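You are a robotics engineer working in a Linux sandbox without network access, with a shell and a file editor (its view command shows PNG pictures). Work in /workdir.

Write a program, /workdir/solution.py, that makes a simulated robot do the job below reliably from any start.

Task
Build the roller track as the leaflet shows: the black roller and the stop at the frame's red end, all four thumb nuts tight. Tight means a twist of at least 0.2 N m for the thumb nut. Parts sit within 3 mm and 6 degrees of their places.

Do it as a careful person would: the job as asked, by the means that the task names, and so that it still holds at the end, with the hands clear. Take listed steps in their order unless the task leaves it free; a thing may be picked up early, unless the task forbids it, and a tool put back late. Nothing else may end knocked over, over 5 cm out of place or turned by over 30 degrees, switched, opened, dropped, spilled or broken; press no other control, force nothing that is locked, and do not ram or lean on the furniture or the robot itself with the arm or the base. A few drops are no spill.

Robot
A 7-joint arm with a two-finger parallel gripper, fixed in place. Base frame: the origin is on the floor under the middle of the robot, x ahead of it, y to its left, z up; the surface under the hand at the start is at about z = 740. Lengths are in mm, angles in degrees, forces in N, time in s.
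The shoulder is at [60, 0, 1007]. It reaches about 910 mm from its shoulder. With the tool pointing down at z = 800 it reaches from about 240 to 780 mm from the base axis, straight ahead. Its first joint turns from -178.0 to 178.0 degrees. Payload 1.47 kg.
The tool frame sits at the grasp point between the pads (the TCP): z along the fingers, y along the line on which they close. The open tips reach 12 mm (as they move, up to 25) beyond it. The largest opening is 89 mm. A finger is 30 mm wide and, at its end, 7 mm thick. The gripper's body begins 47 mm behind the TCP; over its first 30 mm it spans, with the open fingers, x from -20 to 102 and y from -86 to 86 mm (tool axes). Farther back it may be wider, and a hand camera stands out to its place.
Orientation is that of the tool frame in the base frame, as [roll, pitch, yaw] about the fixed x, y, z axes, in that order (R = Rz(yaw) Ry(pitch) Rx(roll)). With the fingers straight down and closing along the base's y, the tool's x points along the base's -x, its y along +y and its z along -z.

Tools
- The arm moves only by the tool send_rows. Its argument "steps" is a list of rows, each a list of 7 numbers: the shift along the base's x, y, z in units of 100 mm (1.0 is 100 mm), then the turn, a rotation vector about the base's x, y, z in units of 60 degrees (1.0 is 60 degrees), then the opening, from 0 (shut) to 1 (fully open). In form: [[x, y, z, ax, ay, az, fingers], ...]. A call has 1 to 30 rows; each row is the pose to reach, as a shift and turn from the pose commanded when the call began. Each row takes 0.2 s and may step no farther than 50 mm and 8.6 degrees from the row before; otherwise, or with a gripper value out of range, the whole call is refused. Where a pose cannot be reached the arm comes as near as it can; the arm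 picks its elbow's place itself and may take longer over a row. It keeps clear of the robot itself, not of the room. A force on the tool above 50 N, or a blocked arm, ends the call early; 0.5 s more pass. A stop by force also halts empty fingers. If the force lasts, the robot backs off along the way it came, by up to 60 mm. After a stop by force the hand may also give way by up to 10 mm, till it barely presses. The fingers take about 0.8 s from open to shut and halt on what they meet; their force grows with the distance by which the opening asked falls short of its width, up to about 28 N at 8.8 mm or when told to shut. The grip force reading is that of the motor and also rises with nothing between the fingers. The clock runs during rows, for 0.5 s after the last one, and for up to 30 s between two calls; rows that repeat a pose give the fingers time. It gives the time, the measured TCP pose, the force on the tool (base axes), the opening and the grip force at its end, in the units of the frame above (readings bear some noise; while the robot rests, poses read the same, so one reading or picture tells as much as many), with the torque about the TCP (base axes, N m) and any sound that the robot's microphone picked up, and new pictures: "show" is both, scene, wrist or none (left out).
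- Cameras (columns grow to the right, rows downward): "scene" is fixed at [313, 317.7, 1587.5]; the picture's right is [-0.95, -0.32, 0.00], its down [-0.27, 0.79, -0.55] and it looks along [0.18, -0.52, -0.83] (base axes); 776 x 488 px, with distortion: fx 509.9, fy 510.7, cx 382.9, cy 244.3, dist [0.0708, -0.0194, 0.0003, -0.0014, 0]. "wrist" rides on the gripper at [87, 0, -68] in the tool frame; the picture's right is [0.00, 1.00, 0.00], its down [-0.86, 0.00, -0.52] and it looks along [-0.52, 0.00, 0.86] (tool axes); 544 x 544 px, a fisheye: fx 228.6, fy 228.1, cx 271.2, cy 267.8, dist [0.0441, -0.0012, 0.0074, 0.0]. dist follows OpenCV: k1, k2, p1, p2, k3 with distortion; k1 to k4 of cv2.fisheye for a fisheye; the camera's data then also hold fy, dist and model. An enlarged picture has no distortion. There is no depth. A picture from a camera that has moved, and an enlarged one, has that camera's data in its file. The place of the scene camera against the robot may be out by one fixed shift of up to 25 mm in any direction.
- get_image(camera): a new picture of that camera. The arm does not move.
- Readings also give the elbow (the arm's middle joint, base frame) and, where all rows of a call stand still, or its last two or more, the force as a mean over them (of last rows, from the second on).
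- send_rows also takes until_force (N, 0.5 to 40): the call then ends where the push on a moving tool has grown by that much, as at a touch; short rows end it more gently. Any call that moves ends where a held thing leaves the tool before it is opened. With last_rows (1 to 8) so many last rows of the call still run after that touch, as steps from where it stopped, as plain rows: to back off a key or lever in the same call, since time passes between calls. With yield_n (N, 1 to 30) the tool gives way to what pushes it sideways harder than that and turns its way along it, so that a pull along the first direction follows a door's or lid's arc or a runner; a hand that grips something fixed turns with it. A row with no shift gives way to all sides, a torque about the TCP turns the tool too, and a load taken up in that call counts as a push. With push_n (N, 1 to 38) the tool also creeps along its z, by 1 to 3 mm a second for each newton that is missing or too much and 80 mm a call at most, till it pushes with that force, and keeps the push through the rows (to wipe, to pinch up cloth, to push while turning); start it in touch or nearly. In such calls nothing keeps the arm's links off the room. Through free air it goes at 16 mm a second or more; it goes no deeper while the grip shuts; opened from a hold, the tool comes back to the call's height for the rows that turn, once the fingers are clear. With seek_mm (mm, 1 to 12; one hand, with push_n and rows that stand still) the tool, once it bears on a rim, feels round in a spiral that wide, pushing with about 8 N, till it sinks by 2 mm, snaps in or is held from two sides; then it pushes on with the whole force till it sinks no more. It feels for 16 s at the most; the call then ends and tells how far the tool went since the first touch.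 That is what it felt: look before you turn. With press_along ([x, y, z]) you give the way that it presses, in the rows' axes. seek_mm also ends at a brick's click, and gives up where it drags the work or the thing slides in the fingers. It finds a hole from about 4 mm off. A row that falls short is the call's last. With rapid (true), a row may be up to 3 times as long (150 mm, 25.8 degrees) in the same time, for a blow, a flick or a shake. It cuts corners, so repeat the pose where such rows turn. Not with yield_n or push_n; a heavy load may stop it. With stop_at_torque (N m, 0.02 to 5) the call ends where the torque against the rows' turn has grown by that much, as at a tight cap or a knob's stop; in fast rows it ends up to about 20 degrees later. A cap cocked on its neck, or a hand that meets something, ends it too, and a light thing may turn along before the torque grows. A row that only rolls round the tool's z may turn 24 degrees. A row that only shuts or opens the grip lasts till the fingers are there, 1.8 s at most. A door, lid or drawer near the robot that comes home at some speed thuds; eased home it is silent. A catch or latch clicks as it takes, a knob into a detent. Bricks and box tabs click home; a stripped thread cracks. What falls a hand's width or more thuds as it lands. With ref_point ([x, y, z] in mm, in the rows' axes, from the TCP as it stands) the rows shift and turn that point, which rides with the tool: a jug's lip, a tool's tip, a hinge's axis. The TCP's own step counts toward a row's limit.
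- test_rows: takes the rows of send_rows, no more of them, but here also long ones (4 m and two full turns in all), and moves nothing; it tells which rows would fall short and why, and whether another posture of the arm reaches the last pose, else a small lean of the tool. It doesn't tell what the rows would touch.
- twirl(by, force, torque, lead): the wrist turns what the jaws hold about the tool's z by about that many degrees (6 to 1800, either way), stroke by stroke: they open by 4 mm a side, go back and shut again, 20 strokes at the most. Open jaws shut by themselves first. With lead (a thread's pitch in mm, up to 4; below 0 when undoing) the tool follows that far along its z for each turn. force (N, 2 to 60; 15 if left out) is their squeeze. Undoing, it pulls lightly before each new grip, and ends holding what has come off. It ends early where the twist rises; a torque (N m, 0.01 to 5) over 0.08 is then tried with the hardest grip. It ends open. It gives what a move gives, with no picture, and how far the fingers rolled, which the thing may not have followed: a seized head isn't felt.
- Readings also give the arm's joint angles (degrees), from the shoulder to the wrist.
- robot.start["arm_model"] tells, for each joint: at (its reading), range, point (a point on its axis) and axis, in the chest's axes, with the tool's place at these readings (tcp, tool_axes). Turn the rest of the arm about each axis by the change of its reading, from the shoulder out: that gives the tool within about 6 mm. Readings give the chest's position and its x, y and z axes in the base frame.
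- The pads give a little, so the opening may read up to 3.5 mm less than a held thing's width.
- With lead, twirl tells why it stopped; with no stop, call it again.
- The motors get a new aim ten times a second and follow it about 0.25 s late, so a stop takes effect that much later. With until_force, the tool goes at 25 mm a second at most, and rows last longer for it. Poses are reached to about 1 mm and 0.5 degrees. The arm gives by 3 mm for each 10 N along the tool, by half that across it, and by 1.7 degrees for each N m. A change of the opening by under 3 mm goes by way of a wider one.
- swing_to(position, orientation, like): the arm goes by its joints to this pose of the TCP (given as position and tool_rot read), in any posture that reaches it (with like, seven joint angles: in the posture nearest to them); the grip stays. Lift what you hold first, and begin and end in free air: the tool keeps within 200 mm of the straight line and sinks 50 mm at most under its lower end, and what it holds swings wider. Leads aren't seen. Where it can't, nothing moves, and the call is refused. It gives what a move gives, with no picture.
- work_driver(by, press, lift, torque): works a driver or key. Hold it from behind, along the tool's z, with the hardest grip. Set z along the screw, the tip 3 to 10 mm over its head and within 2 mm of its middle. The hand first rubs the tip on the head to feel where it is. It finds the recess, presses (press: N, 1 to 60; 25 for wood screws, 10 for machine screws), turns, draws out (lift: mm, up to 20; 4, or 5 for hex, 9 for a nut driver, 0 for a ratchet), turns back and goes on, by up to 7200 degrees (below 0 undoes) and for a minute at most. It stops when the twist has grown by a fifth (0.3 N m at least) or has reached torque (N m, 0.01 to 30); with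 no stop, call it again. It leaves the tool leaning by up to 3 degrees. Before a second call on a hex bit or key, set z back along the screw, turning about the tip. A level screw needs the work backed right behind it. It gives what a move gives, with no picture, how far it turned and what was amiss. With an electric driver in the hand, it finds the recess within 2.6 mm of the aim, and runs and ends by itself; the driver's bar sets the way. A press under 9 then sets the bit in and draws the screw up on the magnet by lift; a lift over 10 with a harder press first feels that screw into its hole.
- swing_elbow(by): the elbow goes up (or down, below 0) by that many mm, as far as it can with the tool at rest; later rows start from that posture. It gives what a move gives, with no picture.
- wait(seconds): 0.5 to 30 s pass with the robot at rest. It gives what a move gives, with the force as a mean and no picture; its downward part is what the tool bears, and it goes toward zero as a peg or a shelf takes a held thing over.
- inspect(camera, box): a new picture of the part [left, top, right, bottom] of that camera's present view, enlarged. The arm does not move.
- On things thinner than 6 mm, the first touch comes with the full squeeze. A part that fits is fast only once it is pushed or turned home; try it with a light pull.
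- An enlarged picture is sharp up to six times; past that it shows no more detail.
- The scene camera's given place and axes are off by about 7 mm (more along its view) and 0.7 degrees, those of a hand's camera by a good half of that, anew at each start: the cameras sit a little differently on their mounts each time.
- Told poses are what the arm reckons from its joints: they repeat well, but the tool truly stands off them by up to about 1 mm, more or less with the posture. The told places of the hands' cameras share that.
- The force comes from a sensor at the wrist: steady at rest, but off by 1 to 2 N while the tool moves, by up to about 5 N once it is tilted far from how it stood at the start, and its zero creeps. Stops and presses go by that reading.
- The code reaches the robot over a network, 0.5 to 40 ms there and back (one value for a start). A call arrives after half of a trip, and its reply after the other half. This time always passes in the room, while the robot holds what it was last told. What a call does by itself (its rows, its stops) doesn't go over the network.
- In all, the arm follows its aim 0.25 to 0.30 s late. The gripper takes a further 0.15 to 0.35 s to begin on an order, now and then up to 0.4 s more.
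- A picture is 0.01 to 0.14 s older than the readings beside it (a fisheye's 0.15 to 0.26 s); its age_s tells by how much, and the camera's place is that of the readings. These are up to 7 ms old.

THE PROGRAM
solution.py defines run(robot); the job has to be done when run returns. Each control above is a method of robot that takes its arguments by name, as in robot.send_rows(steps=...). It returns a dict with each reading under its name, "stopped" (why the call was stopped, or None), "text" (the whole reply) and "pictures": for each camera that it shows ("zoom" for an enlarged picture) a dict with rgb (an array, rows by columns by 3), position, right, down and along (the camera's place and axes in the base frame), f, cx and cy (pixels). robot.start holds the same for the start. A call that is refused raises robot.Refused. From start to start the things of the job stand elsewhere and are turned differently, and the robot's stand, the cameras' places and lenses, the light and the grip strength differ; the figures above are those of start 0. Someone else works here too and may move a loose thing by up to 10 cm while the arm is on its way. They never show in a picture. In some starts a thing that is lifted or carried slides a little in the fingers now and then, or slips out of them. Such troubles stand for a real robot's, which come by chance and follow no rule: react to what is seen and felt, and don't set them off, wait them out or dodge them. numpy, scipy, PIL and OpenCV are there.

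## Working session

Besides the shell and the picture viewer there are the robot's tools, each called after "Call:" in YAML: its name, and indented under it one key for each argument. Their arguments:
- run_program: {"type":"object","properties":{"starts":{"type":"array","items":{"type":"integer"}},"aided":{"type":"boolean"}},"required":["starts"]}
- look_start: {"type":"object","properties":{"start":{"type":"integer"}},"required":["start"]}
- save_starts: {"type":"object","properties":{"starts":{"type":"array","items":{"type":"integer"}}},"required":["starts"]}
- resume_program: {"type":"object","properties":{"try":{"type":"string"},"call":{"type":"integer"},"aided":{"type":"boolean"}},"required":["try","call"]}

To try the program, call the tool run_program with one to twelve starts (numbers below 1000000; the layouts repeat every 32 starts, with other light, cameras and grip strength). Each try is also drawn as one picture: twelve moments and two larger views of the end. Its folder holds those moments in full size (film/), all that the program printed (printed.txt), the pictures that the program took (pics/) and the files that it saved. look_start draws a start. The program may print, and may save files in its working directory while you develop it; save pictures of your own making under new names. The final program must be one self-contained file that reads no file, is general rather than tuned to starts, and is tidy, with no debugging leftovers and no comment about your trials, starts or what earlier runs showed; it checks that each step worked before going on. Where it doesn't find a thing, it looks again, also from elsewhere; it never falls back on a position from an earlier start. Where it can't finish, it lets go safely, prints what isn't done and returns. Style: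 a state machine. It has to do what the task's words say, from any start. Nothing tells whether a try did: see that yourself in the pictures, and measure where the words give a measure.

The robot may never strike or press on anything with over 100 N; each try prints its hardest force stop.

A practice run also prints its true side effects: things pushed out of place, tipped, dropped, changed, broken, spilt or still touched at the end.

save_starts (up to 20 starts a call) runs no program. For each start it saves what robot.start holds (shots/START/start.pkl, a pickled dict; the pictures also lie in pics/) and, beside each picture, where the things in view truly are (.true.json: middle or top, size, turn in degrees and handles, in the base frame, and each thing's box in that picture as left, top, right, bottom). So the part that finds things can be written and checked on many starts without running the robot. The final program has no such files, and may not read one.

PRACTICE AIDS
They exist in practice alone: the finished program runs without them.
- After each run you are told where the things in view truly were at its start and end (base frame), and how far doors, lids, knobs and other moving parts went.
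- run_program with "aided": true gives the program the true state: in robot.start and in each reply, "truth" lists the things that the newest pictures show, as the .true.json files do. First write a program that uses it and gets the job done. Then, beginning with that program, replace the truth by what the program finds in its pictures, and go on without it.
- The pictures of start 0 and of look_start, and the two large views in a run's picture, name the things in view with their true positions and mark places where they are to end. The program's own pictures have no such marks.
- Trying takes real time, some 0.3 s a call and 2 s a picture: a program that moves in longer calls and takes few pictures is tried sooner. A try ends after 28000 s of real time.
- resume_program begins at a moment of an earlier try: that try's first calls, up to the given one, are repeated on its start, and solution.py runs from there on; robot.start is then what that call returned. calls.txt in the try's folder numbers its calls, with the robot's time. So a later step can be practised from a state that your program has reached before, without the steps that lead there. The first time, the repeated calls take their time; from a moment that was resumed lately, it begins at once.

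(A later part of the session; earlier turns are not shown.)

```bash
cd /workdir; cat src/a_geometry.py src/b_shapes.py
```

```text
from dataclasses import dataclass, replace
from functools import reduce
from itertools import product

import cv2
import numpy as np
from scipy.spatial.transform import Rotation

# --------------------------------------------------------------------------------------
# Geometry. A pose is a 4 x 4 matrix in the base frame; lengths in mm, angles in degrees.
# --------------------------------------------------------------------------------------
TABLE_Z = 740.0
SHOULDER = np.array([60.0, 0.0, 1007.0])
UP = np.array([0.0, 0.0, 1.0])
WRIST_LENGTH, WRIST_OFFSET = 246.8, 76.0
FULL_STRETCH, WRIST_RANGE = 645.0, 165.0


def vec(*values):
    return np.array(values, float)


def norm(v):
    return float(np.linalg.norm(v))


def unit(v):
    return v / (np.linalg.norm(v, axis=-1, keepdims=True) + 1e-12)


def wrap(angle):
    return (angle + 180.0) % 360.0 - 180.0


def heading(v):
    return float(np.degrees(np.arctan2(v[1], v[0])))


def toward(angle):
    return vec(np.cos(np.radians(angle)), np.sin(np.radians(angle)), 0)


def azimuth(point):
    return heading(point - SHOULDER)


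def radius(point):
    return norm((point - SHOULDER)[:2])


def turn(rotvec):
    return cv2.Rodrigues(np.radians(np.asarray(rotvec, float)))[0]


def rotvec_of(rot):
    return np.degrees(Rotation.from_matrix(rot).as_rotvec())


def pose(position=(0, 0, 0), rot=None):
    out = np.eye(4)
    out[:3, 3] = position
    if rot is not None:
        out[:3, :3] = rot
    return out


def flat_pose(x, y, z, yaw):
    return pose((x, y, z), turn((0, 0, yaw)))


def screw(six):
    return pose(six[:3], turn(six[3:]))


def inverse(p):
    return pose(-p[:3, :3].T @ p[:3, 3], p[:3, :3].T)


def apply(p, points):
    return np.asarray(points, float) @ p[:3, :3].T + p[:3, 3]


def shifted(p, shift):
    return pose(p[:3, 3] + shift, p[:3, :3])


def place_of(p):
    return p[:3, 3].copy()


def yaw_of(p):
    return heading(p[:3, 0])


def tilt_of(p):
    return float(np.degrees(np.arccos(np.clip(p[2, 2], -1, 1))))


def levelled(p, z=TABLE_Z):
    return flat_pose(*p[:2, 3], z, yaw_of(p))


def gap(a, b):
    """Distance and angle between two poses."""
    return norm(a[:3, 3] - b[:3, 3]), norm(rotvec_of(a[:3, :3] @ b[:3, :3].T))


def tool_pose(position, yaw, pitch=0.0, roll=0.0):
    """Fingers down, the tool's x along yaw; pitch leans the fingertips toward that x, roll across it."""
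    lean = turn((roll, 0, 0)) @ turn((0, -pitch, 0))
    return pose(position, turn((0, 0, yaw)) @ lean @ np.diag([1.0, -1.0, -1.0]))


def tool_angles(tool):
    """The inverse of tool_pose: yaw, pitch and roll."""
    yaw = heading(tool[:3, 1]) + 90
    lean = turn((0, 0, -yaw)) @ tool[:3, :3]
    return wrap(yaw), np.degrees(np.arcsin(lean[0, 2])), -np.degrees(np.arcsin(lean[2, 1]))


def stretch(tool):
    """How far from the shoulder the arm has to reach for a tool pose."""
    wrist = place_of(tool) - WRIST_LENGTH * tool[:3, 2] - SHOULDER
    along = wrist @ tool[:3, 2]
    return float(np.hypot(along, np.sqrt(max(wrist @ wrist - along ** 2, 0)) - WRIST_OFFSET))


def wrist_turn(tool):
    """The last joint's angle, near enough: zero with the camera pointing away from the robot."""
    return wrap(azimuth(place_of(tool) - WRIST_LENGTH * tool[:3, 2]) - tool_angles(tool)[0])


def reachable(tool, margin=0.0):
    return stretch(tool) <= FULL_STRETCH - margin and abs(wrist_turn(tool)) <= WRIST_RANGE - margin


def drawn_in(tool):
    """The nearest pose toward the robot that the arm reaches."""
    while stretch(tool) > FULL_STRETCH - 1:
        tool = shifted(tool, -2 * toward(azimuth(place_of(tool))))
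    return tool


def straight(start, end, step=45.0, angle=7.5):
    """Poses along the straight line from one pose to another."""
    shift, rotvec = place_of(end) - place_of(start), rotvec_of(end[:3, :3] @ start[:3, :3].T)
    count = int(max(1, np.ceil(norm(shift) / step), np.ceil(norm(rotvec) / angle)))
    return [pose(place_of(start) + shift * k / count, turn(rotvec * k / count) @ start[:3, :3])
            for k in range(1, count + 1)]


def curved(start, end):
    """Poses along a curve round the robot that keeps within the arm's reach and the wrist's range."""
    def polar(tool):
        point, (yaw, pitch, roll) = place_of(tool), tool_angles(tool)
        return vec(azimuth(point), radius(point), point[2], wrap(yaw - azimuth(point)), pitch, roll)

    def between(share):
        around, out, z, yaw, pitch, roll = first + share * (last - first)
        return drawn_in(tool_pose(SHOULDER * (1, 1, 0) + out * toward(around) + z * UP, around + yaw, pitch, roll))

    first, last = polar(start), polar(end)
    for count in range(1, 200):
        poses = [start] + [between(k / count) for k in range(1, count)] + [end]
        if all(gap(a, b)[0] < 47 and gap(a, b)[1] < 7.8 for a, b in zip(poses, poses[1:])):
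            break
    return poses[1:]


# --------------------------------------------------------------------------------------
# Shapes of the things, as boxes and cylinders with a colour each.
# --------------------------------------------------------------------------------------
NOTHING, HAND, BLUE, RED, YELLOW, WOOD, PALE, STEEL, GREY, BLACK, BRASS, PAPER, HOLE, TINTED = range(14)
AXES = [np.roll(np.eye(3), -along, 0) for along in range(3)]


class Shape:
    """Casts rays at a thing and lists points on its edges, a step apart where a step is given."""

    def __init__(self):
        self.boxes, self.cylinders = [], []

    def box(self, low, high, colour, step=None, fillet=0.0):
        self.boxes.append((np.minimum(low, high) * 1.0, np.maximum(low, high) * 1.0, colour, step, fillet))
        return self

    def cylinder(self, first, second, size, colour, step=None):
        """From one end's middle to the other's, along an axis."""
        along = int(np.argmax(np.abs(np.subtract(second, first))))
        ends = np.minimum(first, second) * 1.0, np.maximum(first, second) * 1.0
        self.cylinders.append((*ends, along, size / 2, colour, step))
        return self

    def hole(self, x, y, z, size):
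        return self.cylinder((x, y, z - 0.1), (x, y, z + 0.05), size, HOLE, 0.8)

    def joined(self, other, where, edges=False):
        """A copy with another shape added, which stands square to this one."""
        both = Shape()
        both.boxes, both.cylinders = list(self.boxes), list(self.cylinders)
        for low, high, colour, step, fillet in other.boxes:
            both.box(*apply(where, (low, high)), colour, edges and step, fillet)
        for low, high, _, size, colour, step in other.cylinders:
            both.cylinder(*apply(where, (low, high)), 2 * size, colour, edges and step)
        return both

    def cast(self, eye, rays):
        """Depth and colour of the first surface along each unit ray."""
        depth, colour = np.full(len(rays), np.inf), np.full(len(rays), NOTHING)
        rays = np.where(np.abs(rays) < 1e-9, 1e-9, rays)

        def enter(near, far, own):
            hit = (near < far) & (near > 0) & (near < depth)
            depth[hit], colour[hit] = near[hit], own

        for low, high, own, _, _ in self.boxes:
            first, second = (low - eye) / rays, (high - eye) / rays
            enter(np.minimum(first, second).max(1), np.maximum(first, second).min(1), own)
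        for low, high, along, size, own, _ in self.cylinders:
            start, flat = np.delete(eye - low, along), np.delete(rays, along, 1)
            a, b = (flat ** 2).sum(1), flat @ start
            root = np.sqrt(np.maximum(b * b - a * (start @ start - size ** 2), 0))
            first, second = (low - eye)[along] / rays[:, along], (high - eye)[along] / rays[:, along]
            enter(np.maximum((-b - root) / a, np.minimum(first, second)),
                  np.minimum((-b + root) / a, np.maximum(first, second)), own)
        return depth, colour

    def distance(self, points):
        """How far each point is from the surface, negative inside."""
        outside = [np.maximum(low - points, points - high) for low, high, *_ in self.boxes]
        for low, high, along, size, _, _ in self.cylinders:
            aside = np.linalg.norm(np.delete(points - low, along, 1), axis=1) - size
            outside.append(np.column_stack([aside, np.maximum(low - points, points - high)[:, along]]))
        return np.min([np.linalg.norm(np.maximum(d, 0), axis=1) + np.minimum(d.max(1), 0) for d in outside], 0)

    def edges(self, eye):
        """Columns of point, tangent, direction of the rounded corner, fillet and colour."""
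        rows = []
        for low, high, colour, step, fillet in self.boxes:
            for along, a, b in product(range(3 if step else 0), (1, -1), (1, -1)):
                axis, first, second = AXES[along]
                corner, half = a * first + b * second, (high - low)[along] / 2 - 1 - fillet
                if half > 0 and (corner[2] >= 0 or high[2] - low[2] > 1):
                    steps = np.linspace(-half, half, int(2 * half / step) + 3)[1:-1, None]
                    rows.append(((low + high + corner * (high - low)) / 2 + steps * axis, axis, corner, fillet, colour))
        for low, high, along, size, colour, step in self.cylinders:
            if not step:
                continue
            axis, first, second = AXES[along]
            angles = np.linspace(0, 2 * np.pi, max(12, int(2 * np.pi * size / step)), endpoint=False)[:, None]
            spokes = np.cos(angles) * first + np.sin(angles) * second
            ends = [high] if colour == HOLE else [low, high]
            rows += [(end + size * spokes, np.cross(axis, spokes), 0, 0, colour) for end in ends]
            offset = (eye - low) * (1 - axis)
            share = size / max(norm(offset), size + 0.01)
            for side in (1, -1):
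                spoke = share * unit(offset) + side * np.sqrt(1 - share ** 2) * np.cross(axis, unit(offset))
                line = np.linspace(low, high, int(norm(high - low) / step / 2) + 3)[1:-1]
                rows.append((line + size * spoke, axis, 0, 0, colour))
        return [np.concatenate([np.broadcast_to(row[k], row[0].shape if k < 3 else len(row[0])) for row in rows])
                for k in range(5)]


def grid(xs, ys, zs):
    return np.array(list(product(np.atleast_1d(xs), np.atleast_1d(ys), np.atleast_1d(zs))), float)


def finger_reach(width):
    """How far the fingertips stand beyond the TCP at an opening."""
    return float(np.interp(width, (0, 18, 31, 45, 60, 75, 89), (24.6, 25.1, 24.8, 23.5, 21.2, 17.5, 12.2)))


def hand_shape(width):
    """A generous outline of the fingers and the gripper's body, in the tool frame, to mask them in pictures."""
    shape, tip = Shape(), finger_reach(width)
    for side in (1, -1):
        inner = side * (width / 2 - 0.5)
        shape.box((-16.5, inner, tip - 48), (16.5, inner + side * 9, tip + 1.5), HAND)
        shape.box((-12, inner, tip - 60), (12, inner + side * 17, tip - 8), HAND)
        shape.box((-16, inner - side * 0.5, -70), (16, inner + side * 24, tip - 38), HAND)
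        shape.box((-16, side * min(width / 2 - 1, 15), -70), (16, inner + side * 45, tip - 48), HAND)
    for y in range(-80, 80, 20):
        shape.box((-20, y, -120), (24, y + 20, -45), HAND)
    return shape


def hand_points(width):
    """Points on the fingers, the gripper's body, the camera and the wrist, in the tool frame."""
    tip, sides = finger_reach(width), vec(1, -1)[:, None]

    def pair(xs, offsets, zs):
        return grid(xs, (sides * (width / 2 + vec(*offsets))).ravel(), zs)

    return np.concatenate([
        pair((-15, -5, 5, 15), (0, 7), tip - vec(0, 7, 14, 28)), pair((-9, 9), (13,), tip - vec(15, 28)),
        pair((-15, 15), (17,), -8), pair((-15, 15), (0, 22), -20), pair((-15, 15), (44,), -47), grid((-20, 10, 40), (-50, 0, 50), (-47, -100)),
        grid((70, 102), (-22, 0, 22), (-47, -70, -95)), grid((-50, 0, 50), (-50, 0, 50), (-150, -200, -250))])


# The frame: origin on the table under its middle, x toward the red end.
FRAME_TOP = 50.0
SLOT_X = 44.0 * (np.arange(8) - 3.5)
STUDS = grid((-110, 110), (-96, 96), FRAME_TOP)
STUD = Shape().cylinder((0, 0, 0), (0, 0, 15.5), 6, GREY, 0.8)


def frame_shape():
    shape = Shape()
    for side in (1, -1):
        shape.box((-172, 81 * side, 10), (172, 111 * side, FRAME_TOP), BLUE, 4, 0.8)
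        shape.box((172, 71 * side, 10), (178, 111 * side, FRAME_TOP), RED, 3, 1.5)
        shape.box((-172, 71 * side, 10), (172, 81 * side, FRAME_TOP), STEEL)
        shape.box((119 * side, -71, 0), (143 * side, 71, 18), BLUE)
    for stud in STUDS:
        shape = shape.joined(STUD, pose(stud), True)
    return shape


def roller_shape(colour):
    """Origin in the middle of the axle, x along it."""
    shape = Shape().cylinder((-64.5, 0, 0), (64.5, 0, 0), 28, colour, 2.5)
    shape.cylinder((-65.5, 0, 0), (65.5, 0, 0), 26, colour)
    for side in (1, -1):
        shape.cylinder((65.5 * side, 0, 0), (68 * side, 0, 0), 23.5, BLACK, 1.5)
        shape.cylinder((68 * side, 0, 0), (79.5 * side, 0, 0), 6, STEEL)
    return shape


def stand_shape(slots, half_width, height):
    """A wooden stand: a board with a slotted wall at both ends of x, whose top looks paler than the rest."""
    shape = Shape().box((-87, -half_width, 0), (87, half_width, 4), WOOD)
    ends = np.r_[-half_width, np.add.outer(slots, (-4.4, 4.4)).ravel(), half_width].reshape(-1, 2)
    for side in (1, -1):
        shape.box((71 * side, -half_width, 0), (87 * side, half_width, height - 10), WOOD)
        for first, last in ends:
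            shape.box((71 * side, first, height - 10), (87 * side, last, height - 0.1), WOOD)
            shape.box((71 * side, first, height - 0.1), (87 * side, last, height), PALE, 5)
    return shape


FRAME = frame_shape()
STEEL_ROLLER, BLACK_ROLLER = roller_shape(STEEL), roller_shape(BLACK)
RACK_Y = 53.0 * np.arange(-3, 4)
RACK, HOLDER = stand_shape(RACK_Y, 172, 30), stand_shape([0], 18, 27)
RACK_PLACES = [pose((0, y, 23)) for y in RACK_Y]
STOP = (Shape().box((-69, -3, 0), (69, 3, 40), RED, 4, 0.5).box((-79.5, -3, 8), (79.5, 3, 22), RED, 1.5, 0.5)
        .box((-66, -6, 38), (66, 6, 54), RED, 2, 3))
STOP_IN_HOLDER = HOLDER.joined(STOP, pose(7 * UP), True)
FULL_RACK = reduce(lambda shape, place: shape.joined(STEEL_ROLLER, place), RACK_PLACES, RACK)
RAIL = (Shape().box((-172, 0, 0), (172, 36.4, 4), YELLOW, 6).box((-172, -2.1, 0), (172, 2.1, 20), YELLOW, 6)
        .hole(-110, 21, 4, 7.2).hole(110, 21, 4, 7.2))
NUT = (Shape().cylinder((0, 0, 0), (0, 0, 18), 12, BRASS, 1.5).cylinder((0, 0, 18), (0, 0, 30), 26.4, BLACK, 1.5)
       .hole(0, 0, 30, 6))


# Marks for a coarse search: a colour, points on a thing that show it and points round it that don't.
def bar_marks(colour, length, ys, zs, aside, beyond):
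    along = np.linspace(-length, length, 11)
    return colour, grid(along, ys, zs), np.concatenate([grid(along[::2], aside, zs), grid((-beyond, beyond), ys, zs)])


def ring(size, z):
    return np.array([size * toward(angle) + z * UP for angle in range(0, 360, 30)])


FRAME_MARKS = bar_marks(BLUE, 165, (-104, -88, 88, 104), 50, (-135, -40, 40, 135), 190)
RAIL_MARKS = bar_marks(YELLOW, 166, (-13, 0, 13), 6, (-30, 30), 182)
STOP_MARKS = bar_marks(RED, 62, (-3, 3), 55, (-22, 22), 88)
RACK_MARKS = (WOOD, grid((-79, 79), np.r_[-168, 53 * np.arange(-2.5, 3), 168], 30),
              np.concatenate([grid((-104, 104), (-150, -50, 50, 150), 30), grid((-79, -79, 79, 79), (-186, 186), 30)]))
NUT_MARKS = BLACK, np.concatenate([ring(4, 22), ring(8, 22)]), ring(24, 22)
STEEL_MARKS, BLACK_MARKS = (bar_marks(colour, 56, (-6, 0, 6), 14, (-23, 23), 84) for colour in (STEEL, BLACK))
LEAFLET_MARKS = (PAPER, np.concatenate([grid(np.linspace(-200, 200, 11), z / 2, z) for z in (10, 50)]),
                 np.concatenate([grid(np.linspace(-200, 200, 9), -6, 0), grid((-222, 222), (0, 5, 10), 10),
                                 grid((-222, 222), (20, 25), 50)]))
LEAFLET = Shape().box((-213, 0, 0), (213, 40, 300), PAPER)
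LEAFLET_LEAN = screw((0, 0, 0, -26.6, 0, 0))
```

```bash
cd /workdir; cat src/d_parts.py
```

```text
# --------------------------------------------------------------------------------------
# The parts: how each is found and held, and where it belongs.
# --------------------------------------------------------------------------------------
@dataclass(eq=False)
class Kind:
    name: str
    shape: Shape
    marks: tuple
    attitudes: list     # how it can lie on a flat surface, against its marks; the usual ways first
    width: float        # what the fingers close on
    opening: float      # the fingers' gap on the way to the part
    loosened: float     # their gap when they let go of it
    grip_z: float       # height on the part at which the pads bear
    tip_z: float        # height on the part down to which the fingertips go
    offset: float       # how far from its middle it may be held
    play: tuple         # how far it may slide along its x and z and pivot between the pads
    carry_z: float      # height of its origin over the table on the way
    entry: float        # how far over its seat it may first touch the frame
    span: float         # between the two places at which it bears on the frame

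    def coincide(self, a, b):
        """Whether two poses are too near each other for two parts of this kind."""
        return self.shape.distance(apply(inverse(a) @ b, [self.grip_z * UP]))[0] < 11.5


HALF_TURN = flat_pose(0, 0, 0, 180)
STEEL_KIND = Kind("steel roller", STEEL_ROLLER, STEEL_MARKS, [pose(14 * UP)],
                  width=27.5, opening=40, loosened=33, grip_z=0, tip_z=-12, offset=30, play=(21, 14, 28),
                  carry_z=97, entry=12, span=152)
BLACK_KIND = replace(STEEL_KIND, name="black roller", shape=BLACK_ROLLER, marks=BLACK_MARKS)
STOP_KIND = Kind("stop", STOP, STOP_MARKS, [np.eye(4)],
                 width=12, opening=42, loosened=22, grip_z=46, tip_z=31, offset=45, play=(21, 21, 21),
                 carry_z=85, entry=12, span=152)
RAIL_KIND = Kind("rail", RAIL, RAIL_MARKS, [pose((0, -17, 0)), HALF_TURN @ pose((0, -17, 0))],
                 width=4, opening=16, loosened=14, grip_z=14, tip_z=7, offset=45, play=(21, 14, 14),
                 carry_z=105, entry=16, span=220)
NUT_KIND = Kind("thumb nut", NUT, NUT_MARKS,
                [np.eye(4), screw((0, 0, 30, 180, 0, 0))]
                + [flat_pose(0, 0, 0, yaw) @ screw((-24, 0, 13.2, 0, 90, 0)) for yaw in range(0, 360, 45)],
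                width=26.5, opening=42, loosened=36, grip_z=24, tip_z=14, offset=0, play=(1, 14, 0.5),
                carry_z=105, entry=6, span=0)
ROLLER_KINDS = STEEL_KIND, BLACK_KIND


@dataclass(eq=False)
class Part:
    kind: Kind
    where: np.ndarray
    slot: int = None        # its place in the rack
    stray: bool = False     # it fell or was put down somewhere


@dataclass(eq=False)
class Step:
    name: str
    kind: Kind
    seat: np.ndarray    # the part's pose on the frame
    lookout: tuple      # where it waits against its seat while the camera measures both
    done: bool = False


def leaflet_steps(far):
    """The leaflet's steps in their order; far is the sign of the frame's y on the side away from the robot."""
    steps = []
    for k, kind in enumerate([STEEL_KIND] * 6 + [BLACK_KIND, STOP_KIND]):
        seat = flat_pose(SLOT_X[k], 0, 30 if kind is STOP_KIND else 41, 90)
        steps.append(Step(f"{kind.name} in slot {k + 1}", kind, seat, (0, 0, 26)))
    sides = ("far", far), ("near", -far)
    for name, side in sides:
        seat = flat_pose(0, 75 * side, FRAME_TOP, 90 - 90 * side)
        steps.append(Step(f"{name} rail", RAIL_KIND, seat, (0, -55, 55)))
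    for (name, side), (end, x) in product(sides, (("red", 110), ("plain", -110))):
        seat, lookout = flat_pose(x, 96 * side, 60, 90 - 90 * far), (0, -30 * (side == far), 30)
        steps.append(Step(f"thumb nut on the {name} rail at the {end} end", NUT_KIND, seat, lookout))
    return steps


# --------------------------------------------------------------------------------------
# Planning: grips that the arm reaches, ways that keep clear of things.
# --------------------------------------------------------------------------------------
def clearance(points, things):
    """The least distance of points from the table and from things, given as pairs of shape and pose."""
    points = points.reshape(-1, 3)
    return min([points[:, 2].min() - TABLE_Z] + [shape.distance(apply(inverse(where), points)).min() for shape, where in things])


def swept(poses, points):
    return np.array([apply(p, points) for p in poses])


def outline(shape):
    """Points spread over a shape, for keeping it clear of others."""
    spans = [(low, high) for low, high, *_ in shape.boxes]
    spans += [(low - size * (1 - AXES[along][0]), high + size * (1 - AXES[along][0])) for low, high, along, size, *_ in shape.cylinders]
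    return np.concatenate([grid(*(np.linspace(a, b, int((b - a) / 30) + 2) for a, b in zip(*span))) for span in spans])


def hold_pose(kind, yaw, pitch, offset=0.0, shallower=0.0):
    """The tool in a part's frame: the pads' lowest corner at tip_z, their middle at the offset at height grip_z."""
    tip_z = kind.tip_z + shallower
    lean, height = np.radians(max(abs(pitch), 0.01)), kind.grip_z - tip_z
    middle = min(height / np.sin(lean), 30) / np.cos(lean) / 2 - height * np.tan(lean)
    side = 1 if pitch >= 0 else -1
    corner = vec(offset, 0, tip_z) - side * middle * toward(yaw)
    return tool_pose(corner, yaw, pitch) @ pose((15 * side, 0, -finger_reach(kind.width)))


@dataclass
class Grip:
    part: Part
    pick: np.ndarray    # the tool's pose at which the fingers close
    up: np.ndarray      # the way along which it comes and goes
    held: np.ndarray    # the part in the tool frame
    turn: float = 0.0   # the part's turn about the vertical against its seat
    rest: np.ndarray = None     # the tool's pose at which to put it down again, where it can't go to its seat yet

    def over(self):
        return drawn_in(shifted(self.pick, 60 * self.up))


def reach_cost(tool, up):
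    """What speaks against a pose and the way to it, or infinity where the arm can't get there."""
    poses = tool, shifted(tool, 30 * up)
    spare = FULL_STRETCH - max(stretch(p) for p in poses)
    wrist = WRIST_RANGE - abs(wrist_turn(tool))
    cramped = 250 - radius(place_of(tool) - WRIST_LENGTH * tool[:3, 2])
    if spare < 3 or wrist < 3 or cramped > 70:
        return np.inf
    return max(18 - spare, 0) + 0.2 * max(40 - wrist, 0) + 0.2 * max(cramped, 0)


def squeeze_cost(part, pick, up, things):
    """What speaks against the room that the open hand has on its way to a part; infinity where there is none."""
    way = [shifted(pick, k * up) for k in (0, 6, 12, 24, 48)]
    room = clearance(swept(way, hand_points(part.kind.opening)), [(part.kind.shape, part.where), *things])
    return 3 * max(6 - room, 0) if room > 0.5 else np.inf


def shun_cost(pick, shunned):
    """Speaks against a grip that is much like one that has failed."""
    return 30 * sum(gap(pick, other)[0] < 12 and gap(pick, other)[1] < 20 for other in shunned)


def seatable(kind, tool, things):
    return clearance(apply(tool, hand_points(kind.loosened)), things)


def holds(part):
    """Ways to hold a part, each with what speaks against it."""
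    kind = part.kind
    if kind is NUT_KIND:
        return [(pitch, hold_pose(kind, 0, pitch)) for pitch in range(0, 41, 5)]
    offsets = kind.offset * np.linspace(-1, 1, 7)
    shallow = (0, 8) if part.stray and kind in ROLLER_KINDS else (0,)
    return [(max(pitch, -2 * pitch) + 0.4 * abs(offset) + 4 * less, hold_pose(kind, yaw, pitch, offset, less))
            for yaw, pitch, offset, less in product((0, 180), range(-40, 41, 5), offsets, shallow)]


def best_grip(part, seat, things, seat_things, shunned):
    """The best grip with which a part can be taken from where it lies and set on its seat, or None."""
    kind, settings, best, least = part.kind, [], None, np.inf
    seat_turns = {NUT_KIND: np.arange(0, 360, 15), RAIL_KIND: (0,)}.get(kind, (0, 180))
    for (cost, hold), angle in product(holds(part), seat_turns):
        tool = seat @ flat_pose(0, 0, 0, angle) @ hold
        settings.append((cost + 0.02 * abs(wrist_turn(tool)) + reach_cost(tool, UP), hold, angle, tool))
    for cost, hold, angle, tool in sorted(settings, key=lambda setting: setting[0]):
        if cost < least and seatable(kind, tool, seat_things) > 0.5:
            for extra, pick, up in takings(part, hold, least - cost, wrist_turn(tool)):
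                total = cost + extra + shun_cost(pick, shunned)
                total += squeeze_cost(part, pick, up, things) if total < least else 0
                if total < least:
                    best, least = Grip(part, pick, up, inverse(hold), angle), total
    return best


def righting_grip(nut, spots, things, shunned):
    """A grip across the head of a fallen nut, with which the hand can tip it up and stand it on a free spot.

    A nut that stands on its head is laid on its side first."""
    head, swing = apply(nut.where, NUT_KIND.grip_z * UP), tilt_of(nut.where)
    headings = range(0, 360, 30) if swing > 165 else [heading(nut.where[:3, 2])]
    swing, height = (swing - 90, NUT_KIND.width / 2) if swing > 125 else (swing, NUT_KIND.grip_z)
    picks = []
    for way, pitch in product((1, -1), range(-30, 71, 5)):
        later = pitch + way * swing
        for yaw, x, z in product(headings if -31 < later < 71 else (), (0, -6, 6, -10, 10), (16, 20, 23)):
            pad = pose((-x, 0, -z))
            pick = tool_pose(head, yaw + 90 - 90 * way, pitch) @ pad
            cost = 0.3 * (abs(pitch - 15) + abs(later - 15)) + abs(x) + z + reach_cost(pick, UP)
            if cost < np.inf and clearance(apply(pick, hand_points(NUT_KIND.width)), ()) > 1.5:
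                picks.append((cost + shun_cost(pick, shunned) + squeeze_cost(nut, pick, UP, things), pick, pad, later))
    for cost, pick, pad, later in sorted(picks, key=lambda option: option[0]):
        rests = [tool_pose((*spot[:2], TABLE_Z + height), yaw, later) @ pad for spot in spots for yaw in range(0, 360, 15)]
        costs = [cost + reach_cost(rest, UP) + 0.02 * sum(gap(rest, pick)) for rest in rests]
        for k in np.argsort(costs):
            stood = Part(NUT_KIND, rests[k] @ inverse(pick) @ nut.where)
            if costs[k] < np.inf and squeeze_cost(stood, rests[k], UP, things) < 6:
                if tilt_of(stood.where) < 25 or righting_grip(stood, spots, things, ()):
                    return Grip(nut, pick, UP, inverse(pick) @ nut.where, rest=rests[k])
    return None


def takings(part, hold, budget, wrist):
    """Tool poses that take a part with a hold, rolled about its length where need be; the cheapest first."""
    kind, options = part.kind, []
    pivot = pose((0, 0, kind.grip_z))
    if kind is NUT_KIND:
        turns = [(0, azimuth(place_of(part.where)) - yaw_of(part.where) + yaw) for yaw in range(-150, 151, 15)]
    else:
        turns = [(roll, 0) for roll in range(-48, 49, 4) if 2 * abs(roll) < budget and (kind is not RAIL_KIND or abs(roll) < 30)]
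    for roll, yaw in turns:
        leaning = part.where @ pivot @ screw((0, 0, 0, roll, 0, yaw)) @ inverse(pivot)
        pick = leaning @ hold
        if kind is RAIL_KIND:
            pick = shifted(pick, max(0, TABLE_Z + 6 - apply(pick, hand_points(kind.opening))[:, 2].min()) * UP)
        cost = 2 * abs(roll) + 0.01 * abs(wrist_turn(pick) - wrist) + reach_cost(pick, leaning[:3, 2])
        if cost < budget:
            options.append((cost, pick, leaning[:3, 2]))
    return sorted(options, key=lambda option: option[0])


def route(start, end, points, things):
    """A way between two poses in free air, drawn toward the robot as far as things in between call for."""
    def pulled(tool, out):
        return shifted(tool, min(0, out - radius(place_of(tool))) * toward(azimuth(place_of(tool))))

    ways, widest = [], max(radius(place_of(start)), radius(place_of(end)))
    for out in [widest, *np.arange(widest - 40, 290, -40)]:
        stops = [start, pulled(start, out), pulled(end, out), end]
        way = [p for a, b in zip(stops, stops[1:]) if max(gap(a, b)) > 0.01 for p in curved(a, b)] or [end]
        ways.append((clearance(swept(way, points), things), way))
        if ways[-1][0] > 12:
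            break
    return max(ways, key=lambda pair: pair[0])[1]


@dataclass
class Strokes:
    """How the hand turns a nut: about a centre, at a pitch, clockwise from the first yaw to the last."""
    centre: np.ndarray
    pitch: float
    first: float = 0.0
    last: float = 0.0

    def pose(self, yaw):
        """The fingertips stay just over the rail's lip, the pads on the nut's head."""
        return pose((*self.centre[:2], TABLE_Z + 57)) @ hold_pose(NUT_KIND, yaw, self.pitch, 0, 2.5)

    def yaw(self, tool):
        middle = (self.first + self.last) / 2
        return middle + wrap(tool_angles(tool)[0] - middle)


def plan_strokes(stud, things):
    """The longest and most upright strokes that the arm can make about a stud, or None."""
    options, outward = [], azimuth(stud)
    for pitch in (0, 10, 15, 20, 25, 30, 35, 40):
        run = []
        for yaw in outward + np.arange(150, -151, -5):
            tool = Strokes(stud, pitch).pose(yaw)
            fine = reachable(shifted(tool, 5 * UP), 3) and clearance(apply(tool, hand_points(36)), things) > 8
            run = run[-48:] + [yaw] if fine else []
            if len(run) > 8:
                cost = 1500 / len(run) + 1.5 * pitch + 0.02 * abs(run[0] + run[-1] - 2 * outward)
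                options.append((cost, pitch, run[0], run[-1]))
    return Strokes(stud, *min(options)[1:]) if options else None
```

```bash
cd /workdir; cat src/c_vision.py src/e_arm.py
```

```text
# --------------------------------------------------------------------------------------
# Pictures: colours, and fitting a shape's edges to what a camera saw.
# --------------------------------------------------------------------------------------
TABLE_COLOUR = vec(0.40, 0.55, 0.45)


def ramp(values, low, high):
    return np.clip((values - low) / (high - low), 0, 1).astype(np.float32)


def table_colour(rgb):
    """The colour of the green table top in a picture, or None where little of it shows."""
    pixels = rgb[::3, ::3].reshape(-1, 3).astype(float) + 1
    pixels = pixels[(pixels.min(1) > 25) & (pixels.max(1) < 245)]
    tint = np.log(pixels[:, [0, 2]] / pixels[:, [1]])
    green = (tint.sum(1) < -0.25) & (tint[:, 0] < 0.0) & (tint[:, 1] < 0.12) & (tint[:, 1] > -0.65)
    if green.sum() < 600:
        return None
    centre = np.median(tint[green], 0)
    for _ in range(3):
        green = np.linalg.norm(tint - centre, axis=1) < 0.1
        if green.sum() < 300:
            return None
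        centre = np.median(tint[green], 0)
    return np.exp(vec(centre[0], 0, centre[1])) * np.percentile(pixels[green, 1], 70)


class View:
    """A picture with its camera. Colours are scaled so that the table has its usual colour."""

    def __init__(self, picture, table, mount, tool, width):
        self.picture, self.tool, self.width = picture, tool, width
        axes = np.column_stack([picture["right"], picture["down"], picture["along"]])
        self.told = pose(picture["position"], Rotation.from_matrix(axes).as_matrix())
        self.set_mount(mount)
        self.rgb = (picture["rgb"] * (TABLE_COLOUR / table)).astype(np.float32)
        self.scores = {}

    def set_mount(self, mount):
        self.camera, self.free = self.told @ screw(mount), None

    def project(self, points, camera=None):
        pic = self.picture
        x, y, z = np.moveaxis(apply(inverse(self.camera if camera is None else camera), points), -1, 0)
        off = np.hypot(x, y) + 1e-9
        angle = np.minimum(np.arctan2(off, z), 1.6)
        scale = angle * np.polyval([*pic["dist"][::-1], 1], angle ** 2) / off
        return np.stack([pic["f"] * x * scale + pic["cx"], pic["fy"] * y * scale + pic["cy"]], -1)

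    def shows(self, pixels):
        """Whether pixels lie within the lens's circle and clear of the hand."""
        if self.free is None:
            free = np.zeros(self.rgb.shape[:2], np.uint8)
            cv2.circle(free, (int(self.picture["cx"]), int(self.picture["cy"])), len(free) // 2 - 9, 1, -1)
            for low, high, *_ in hand_shape(self.width).boxes:
                outline = self.project(apply(self.tool, grid(*np.linspace(low, high, 5).T)))
                cv2.fillConvexPoly(free, cv2.convexHull(np.round(outline).astype(np.int32)), 0)
            free[:4], free[-4:], free[:, :4], free[:, -4:] = 0, 0, 0, 0
            self.free = free.astype(np.float32)
        return self.sample(self.free, pixels) > 0.9

    def score(self, colour):
        """How much each pixel looks like a colour, from 0 to 1."""
        if colour not in self.scores:
            smooth = cv2.GaussianBlur(self.rgb, (0, 0), 0.6)
            r, g, b = np.moveaxis(np.log(smooth + 0.03), -1, 0)
            light = smooth.mean(-1)
            glare = 1 + 2.2 * ramp(light, 0.55, 0.95)
            green = ramp(g - r, 0.08, 0.2) * ramp(g - b, 0.0, 0.1)
            warm = ramp(r - g, -0.15, 0.0) * ramp(r - g, 0.9, 0.6) * ramp(r - b, 0.2, 0.45) * ramp(g - b, 1.1, 0.8)
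            grey = ramp(np.abs(r - b), 0.6, 0.2) * ramp(light, 0.15, 0.35) * (1 - green)
            self.scores[colour] = {
                NOTHING: lambda: green,
                BLUE: lambda: ramp(b - np.maximum(r, g), 0.0, 0.2) * ramp(b - r, 0.1, 0.35),
                RED: lambda: ramp(r - g, 0.35, 0.8),
                YELLOW: lambda: ramp((g - b) * glare, 0.45, 0.95) * ramp(r - g, 0.7, 0.45) * ramp(r - g, -0.1, 0.03),
                BRASS: lambda: ramp(g - b, 0.3, 0.6) * ramp(r - g, -0.2, -0.05),
                WOOD: lambda: warm,
                PALE: lambda: warm * ramp(light, 0.25, 0.62),
                PAPER: lambda: ramp(light, 0.35, 0.5) * ramp(np.hypot(r - g, g - b), 0.3, 0.2),
                GREY: lambda: grey,
                TINTED: lambda: ramp(np.hypot(r - g + 0.09, b - g + 0.07), 0.06, 0.14),
                STEEL: lambda: grey,
                BLACK: lambda: ramp(light, 0.42, 0.24) * ramp(np.hypot(r - g, g - b), 0.33, 0.15),
            }[colour]()
        return self.scores[colour]

    def sample(self, image, pixels):
        spots = np.atleast_3d(pixels[None] if pixels.ndim == 2 else pixels).astype(np.float32)
        values = cv2.remap(image, spots[..., 0], spots[..., 1], cv2.INTER_LINEAR, borderMode=cv2.BORDER_REPLICATE)
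        return values[0] if pixels.ndim == 2 else values


def cast(things, eye, targets):
    """Depth and colour of what is seen first from the eye toward each target."""
    rays = unit(targets - eye)
    depth, colour = np.full(len(rays), np.inf), np.full(len(rays), NOTHING)
    for shape, where in things:
        near, own = shape.cast(apply(inverse(where), eye), rays @ where[:3, :3])
        colour = np.where(near < depth, own, colour)
        depth = np.minimum(near, depth)
    return depth, colour


def visible_edges(view, shape, where, others=()):
    """Edge points of a shape (in its own frame) at which its colour ends, their normals in the picture, colours."""
    eye = place_of(view.camera)
    points, tangents, corners, fillets, colours = shape.edges(apply(inverse(where), eye))
    keep = view.shows(view.project(apply(where, points)))
    if not keep.any():
        return points[keep], np.zeros((0, 2)), colours[keep]
    points, tangents, corners, fillets, colours = (a[keep] for a in (points, tangents, corners, fillets, colours))
    world, along = apply(where, points), tangents @ where[:3, :3].T
    distance = np.linalg.norm(world - eye, axis=1)
    across = np.cross(along, unit(world - eye))
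    steep = np.linalg.norm(across, axis=1) > 0.25
    across = unit(across)
    pixel = (distance / 230)[:, None]
    things = [(shape, where), *others]
    probes = np.concatenate([world + across * pixel * k for k in (-2.5, -0.3, 0.3, 2.5)])
    depth, seen = (a.reshape(4, -1) for a in cast(things, eye, probes))
    own = seen == colours
    outward = (own[0] & own[1] & ~own[2] & ~own[3]).astype(int) - (own[3] & own[2] & ~own[1] & ~own[0])
    keep = steep & (outward != 0) & (depth[1:3].min(0) > distance - 5)
    keep &= view.shows(view.project(probes)).reshape(4, -1).all(0) & ((colours != STEEL) | (seen != BLACK).all(0))
    across = across * outward[:, None]
    local = across @ where[:3, :3]
    rounded = (local * corners).sum(1) > 0.9
    points = points + (fillets * rounded)[:, None] * (local - corners)
    world = apply(where, points)
    here = view.project(world)
    normals = unit(view.project(world + along * 0.1) - here)[:, ::-1] * (1, -1)
    normals *= np.sign((normals * (view.project(world + across * 0.1) - here)).sum(1))[:, None]
    return points[keep], normals[keep], colours[keep]


def find_edges(view, pixels, normals, colours, reach):
    """Searches along each normal for where its colour ends; gives the offsets, NaN where none is seen."""
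    offsets = np.arange(-reach - 3, reach + 3.1, 0.5)
    lines = pixels[:, None] + offsets[:, None] * normals[:, None]
    kernel = vec(1, 1, 1, 1, 0.5, 0, -0.5, -1, -1, -1, -1)[None] / 4.5
    drop = np.zeros(lines.shape[:2], np.float32)
    for colour in np.unique(colours):
        by_contrast = colour in (STEEL, HOLE)
        profile = view.sample(view.rgb if by_contrast else view.score(colour), lines[colours == colour])
        step = cv2.filter2D(profile, -1, kernel, borderType=cv2.BORDER_REPLICATE)
        drop[colours == colour] = ramp(np.linalg.norm(step, axis=2), 0.03, 0.15) if by_contrast else step
    steel = colours == STEEL
    if steel.any():
        tinted = view.sample(view.score(TINTED), lines[steel])
        drop[steel] *= np.roll(cv2.blur(tinted, (5, 1)), -4, 1) * (1 - 0.7 * np.roll(cv2.blur(tinted, (5, 1)), 6, 1))
    best = np.argmax(drop * (np.abs(offsets) <= reach) * (1 - 0.3 * np.abs(offsets) / reach), 1)
    strength, found = drop[np.arange(len(best)), best], offsets[best]
    near = np.arange(-2.5, 2.6, 0.5)
    for _ in range(2):
        rgb = view.sample(view.rgb, pixels[:, None] + (found[:, None] + near)[..., None] * normals[:, None])
        contrast = rgb[:, :2].mean(1) - rgb[:, -2:].mean(1)
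        slope = np.maximum(((rgb[:, :-1] - rgb[:, 1:]) * contrast[:, None]).sum(-1), 0) ** 2 + 1e-12
        found = found + (slope * (near[:-1] + 0.25)).sum(1) / slope.sum(1)
    found[steel] -= np.clip(found[steel], -1.5, 0)
    return np.where(strength > 0.25, found, np.nan)


def solve(residuals, start, spread, tolerance):
    """Robust least squares near a start value, with a weak pull toward zero of the given spread."""
    value, pull = np.array(start, float), np.diag(0.25 / np.asarray(spread, float) ** 2)
    base = residuals(value)
    slopes = np.column_stack([(residuals(value + step) - base) / 0.01 for step in 0.01 * np.eye(len(value))])
    change = np.zeros(len(value))
    for limit in tolerance * vec(4, 2, 1, 1, 1, 1):
        weighted = slopes.T / (1 + ((base + slopes @ change) / limit) ** 2) ** 2
        change = -np.linalg.solve(weighted @ slopes + pull, weighted @ base + pull @ value)
    return value + change


def match(view, shape, where, others, reach):
    """Pairs the shape's visible edge points with edges of the picture."""
    points, normals, colours = visible_edges(view, shape, where, others)
    if not len(points):
        return points, normals, np.zeros((0, 2)), np.zeros(0)
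    pixels = view.project(apply(where, points))
    offsets = find_edges(view, pixels, normals, colours, reach)
    found = np.isfinite(offsets)
    return points[found], normals[found], (pixels + offsets[:, None] * normals)[found], offsets


@dataclass
class Fit:
    where: np.ndarray
    share: float = 0.0      # of the shape's visible edge points, those that the picture bears out
    support: float = 0.0    # their number, less half of the others


def judged(where, offsets, tolerance=1.2):
    agree = np.abs(offsets) < tolerance
    if len(agree) < 12:
        return Fit(where)
    return Fit(where, float(agree.mean()), float(1.5 * agree.sum() - 0.5 * len(agree)))


ON_TABLE = vec(30, 30, 0.02, 0.005, 0.005, 10)
ANYHOW = vec(20, 20, 12, 6, 10, 10)


def fit(view, shape, guess, spread, others=(), reaches=(12, 6, 3, 2), attitude=np.eye(4)):
    """The pose near a guess at which a shape's edges meet the picture's.

    The spread tells how far it may shift and turn about the guess's axes, in which it has the given attitude."""
    def moved(six):
        return guess @ screw(six) @ attitude

    def residuals(six):
        return ((view.project(apply(moved(six), points)) - targets) * normals).sum(1)

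    value = np.zeros(6)
    for reach in reaches:
        points, normals, targets, _ = match(view, shape, moved(value), others, reach)
        if len(points) < 10:
            return Fit(guess @ attitude)
        value = solve(residuals, value, spread, max(0.8, reach / 3))
    return judged(moved(value), match(view, shape, moved(value), others, 3)[3])


def fit_lengthwise(view, shape, guess, spread, others):
    """Tries a long thing all along its own x, where only its ends and holes tell the right place."""
    places = [guess @ pose((x, 0, 0)) for x in sorted(range(-100, 101, 4), key=abs)]
    tries = [judged(where, match(view, shape, where, others, 4)[3], 5) for where in places]
    return fit(view, shape, max(tries, key=lambda found: found.support).where, spread, others, (5, 3, 2))


def fit_held(view, shape, guess, play):
    """Fits a part between the pads, where it can only slide along its x and z and pivot about its y."""
    spread = vec(play[0] / 3, 0.3, play[1] / 3, 0.05, play[2] / 3, 0.1)
    best = Fit(guess)
    for x, z, pitch in sorted(grid(*(7 * np.arange(-(most // 7), most // 7 + 1) for most in play)), key=norm):
        attempt = fit(view, shape, guess @ screw((x, 0, z, 0, pitch, 0)), spread, (), (10, 5, 3, 2))
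        if abs((inverse(view.tool) @ attempt.where)[1, 3]) < 2:
            best = max(best, attempt, key=lambda found: found.share)
        if best.share > (0.7 if gap(best.where, guess)[0] < 3 else 0.9):
            break
    unmoved = fit(view, shape, guess, spread * (1, 1, 0.003, 1, 0.003, 1), (), (6, 3, 2))
    return unmoved if unmoved.share > best.share - 0.04 else best


def calibrate(views, frame):
    """The hand camera's offset on its mount and the frame's pose, from several views of the frame."""
    value = np.zeros(9)
    for reach in (20, 12, 6, 3, 2, 2):
        for view in views:
            view.set_mount(value[:6])
        pairs = [match(view, FRAME, frame @ flat_pose(*value[6:8], 0, value[8]), (), reach) for view in views]

        def residuals(nine):
            where = frame @ flat_pose(*nine[6:8], 0, nine[8])
            return np.concatenate([
                ((view.project(apply(where, points), view.told @ screw(nine[:6])) - targets) * normals).sum(1)
                for view, (points, normals, targets, _) in zip(views, pairs)])

        value = solve(residuals, value, (4, 4, 6, 0.6, 0.6, 0.6, 20, 20, 5), max(0.8, reach / 3))
    for view in views:
        view.set_mount(value[:6])
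    return value[:6], judged(frame @ flat_pose(*value[6:8], 0, value[8]), np.concatenate([pair[3] for pair in pairs]))


def search(view, marks, centre, span, yaws, known=(), lift=0.0):
    """Flat poses near a point at which marks inside a thing show its colour and marks round it don't; best first.

    Where the hand hides the view, or a known thing accounts for the colour, the picture tells nothing."""
    colour, inside, outside = marks
    points, cell = np.concatenate([inside, outside]), 4.0
    weights = np.r_[np.full(len(inside), 1 / len(inside)), np.full(len(outside), -1 / len(outside))]
    half, margin = int(span / cell), int(np.hypot(points[:, 0], points[:, 1]).max() / cell) + 1
    axis, size = cell * np.arange(-half - margin, half + margin + 1), 2 * half + 1
    maps = {}
    for z in np.unique(points[:, 2]):
        plane = np.dstack(np.broadcast_arrays(centre[0] + axis[:, None], centre[1] + axis, TABLE_Z + lift + z))
        pixels = view.project(plane)
        values = view.sample(view.score(colour), pixels)
        likely = values > 0.3
        expected = cast(known, place_of(view.camera), plane[likely])[1]
        values[likely] = np.where((expected == colour) | (expected == PAPER), 0.3, values[likely])
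        maps[z] = np.where(view.shows(pixels), values, np.float32(0.3))
    scores = np.zeros((len(yaws), size, size), np.float32)
    for score, yaw in zip(scores, yaws):
        cells = np.round(points @ turn((0, 0, yaw))[:2].T / cell).astype(int) + margin
        for (i, j), z, weight in zip(cells, points[:, 2], weights):
            score += np.float32(weight) * maps[z][i:i + size, j:j + size]
    best, found = scores.max(0), []
    while len(found) < 8 and best.max() > 0.25:
        i, j = np.unravel_index(np.argmax(best), best.shape)
        x, y = centre[0] + axis[margin + i], centre[1] + axis[margin + j]
        found.append((flat_pose(x, y, TABLE_Z + lift, yaws[np.argmax(scores[:, i, j])]), float(best[i, j])))
        best[max(i - 5, 0):i + 6, max(j - 5, 0):j + 6] = 0
    return found


# --------------------------------------------------------------------------------------
# The arm and its camera.
# --------------------------------------------------------------------------------------
FULL_OPENING = 89.0


class Setback(Exception):
    """A step went otherwise than planned."""


class Arm:
    def __init__(self, robot):
        self.robot = robot
        self.read(robot.start)
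        self.aim, self.opening = self.tool, self.width
        self.mount, self.table = np.zeros(6), vec(105, 145, 115)

    def read(self, reply):
        self.reply = reply
        self.tool = pose(reply["position"], Rotation.from_euler("xyz", reply["tool_rot"], degrees=True).as_matrix())
        self.width = reply["width"]
        self.force, self.torque = vec(*reply.get("mean force", reply["contact_force"])), vec(*reply["torque"])

    def send(self, poses, rest=0, **options):
        """Runs through the poses and rests for some rows; False where the robot ended the move early."""
        poses = list(poses) + [poses[-1]] * rest
        while poses:
            rows, last = [], np.zeros(3)
            for goal in poses[:30]:
                rotvec = rotvec_of(goal[:3, :3] @ self.aim[:3, :3].T)
                last = min(rotvec, rotvec - 360 * unit(rotvec), key=lambda v: norm(v - last))
                rows.append([*(goal[:3, 3] - self.aim[:3, 3]) / 100, *last / 60, self.opening / FULL_OPENING])
            self.read(self.robot.send_rows(steps=np.array(rows).tolist(), **options))
            self.aim, poses = goal, poses[30:]
            distance, angle = gap(self.tool, self.aim)
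            if self.reply["stopped"]:
                self.aim = self.tool
            if self.reply["stopped"] or distance > 6 or angle > 3:
                return False
        return True

    def settle(self):
        """In free air the hand stands where it is commanded, but for some friction; giving way shifts the command."""
        distance, angle = gap(self.tool, self.aim)
        self.aim = self.tool if distance > 1.5 or angle > 0.8 else straight(self.aim, self.tool, distance / 1.9 + 1e-6)[0]

    def line(self, goal, step=45.0, **options):
        return self.send(straight(self.aim, goal, step), **options)

    def press(self, goal, force):
        """Goes slowly down to a pose, giving way sideways; True where the push grew to the force on the way."""
        self.line(goal, 2.0, yield_n=2, until_force=force)
        self.aim = self.tool if self.reply["stopped"] else pose((*self.tool[:2, 3], goal[2, 3]), self.tool[:3, :3])
        return bool(self.reply["stopped"]) or self.tool[2, 3] > goal[2, 3] + 2

    def ease_up(self, height):
        """Draws the hand up with a light pull; False where what it holds is fast."""
        self.line(drawn_in(shifted(self.aim, height * UP)), 4.0, yield_n=2, until_force=7)
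        self.settle()
        return not self.reply["stopped"]

    def seek(self):
        """Feels round for a hole, in a small spiral under a light push."""
        self.send([self.aim], rest=1, push_n=8, seek_mm=5, press_along=[0, 0, -1])
        self.aim = self.tool

    def grip(self, opening):
        self.opening = float(np.clip(opening, 0, FULL_OPENING))
        return self.send([self.aim])

    def swing(self, goal):
        """Goes by the joints to a high pose, with the elbow up and the wrist untwisted."""
        orientation = Rotation.from_matrix(goal[:3, :3]).as_euler("xyz", degrees=True)
        like = [azimuth(place_of(goal)), 0, 0, 100, 0, 100, 0]
        self.read(self.robot.swing_to(position=place_of(goal).tolist(), orientation=orientation.tolist(), like=like))
        self.aim = self.tool if self.reply["stopped"] else goal

    def look(self):
        picture = self.robot.get_image(camera="wrist")["pictures"]["wrist"]
        table = table_colour(picture["rgb"])
        self.table = self.table if table is None else table
        return View(picture, self.table, self.mount, self.tool, self.width)
```

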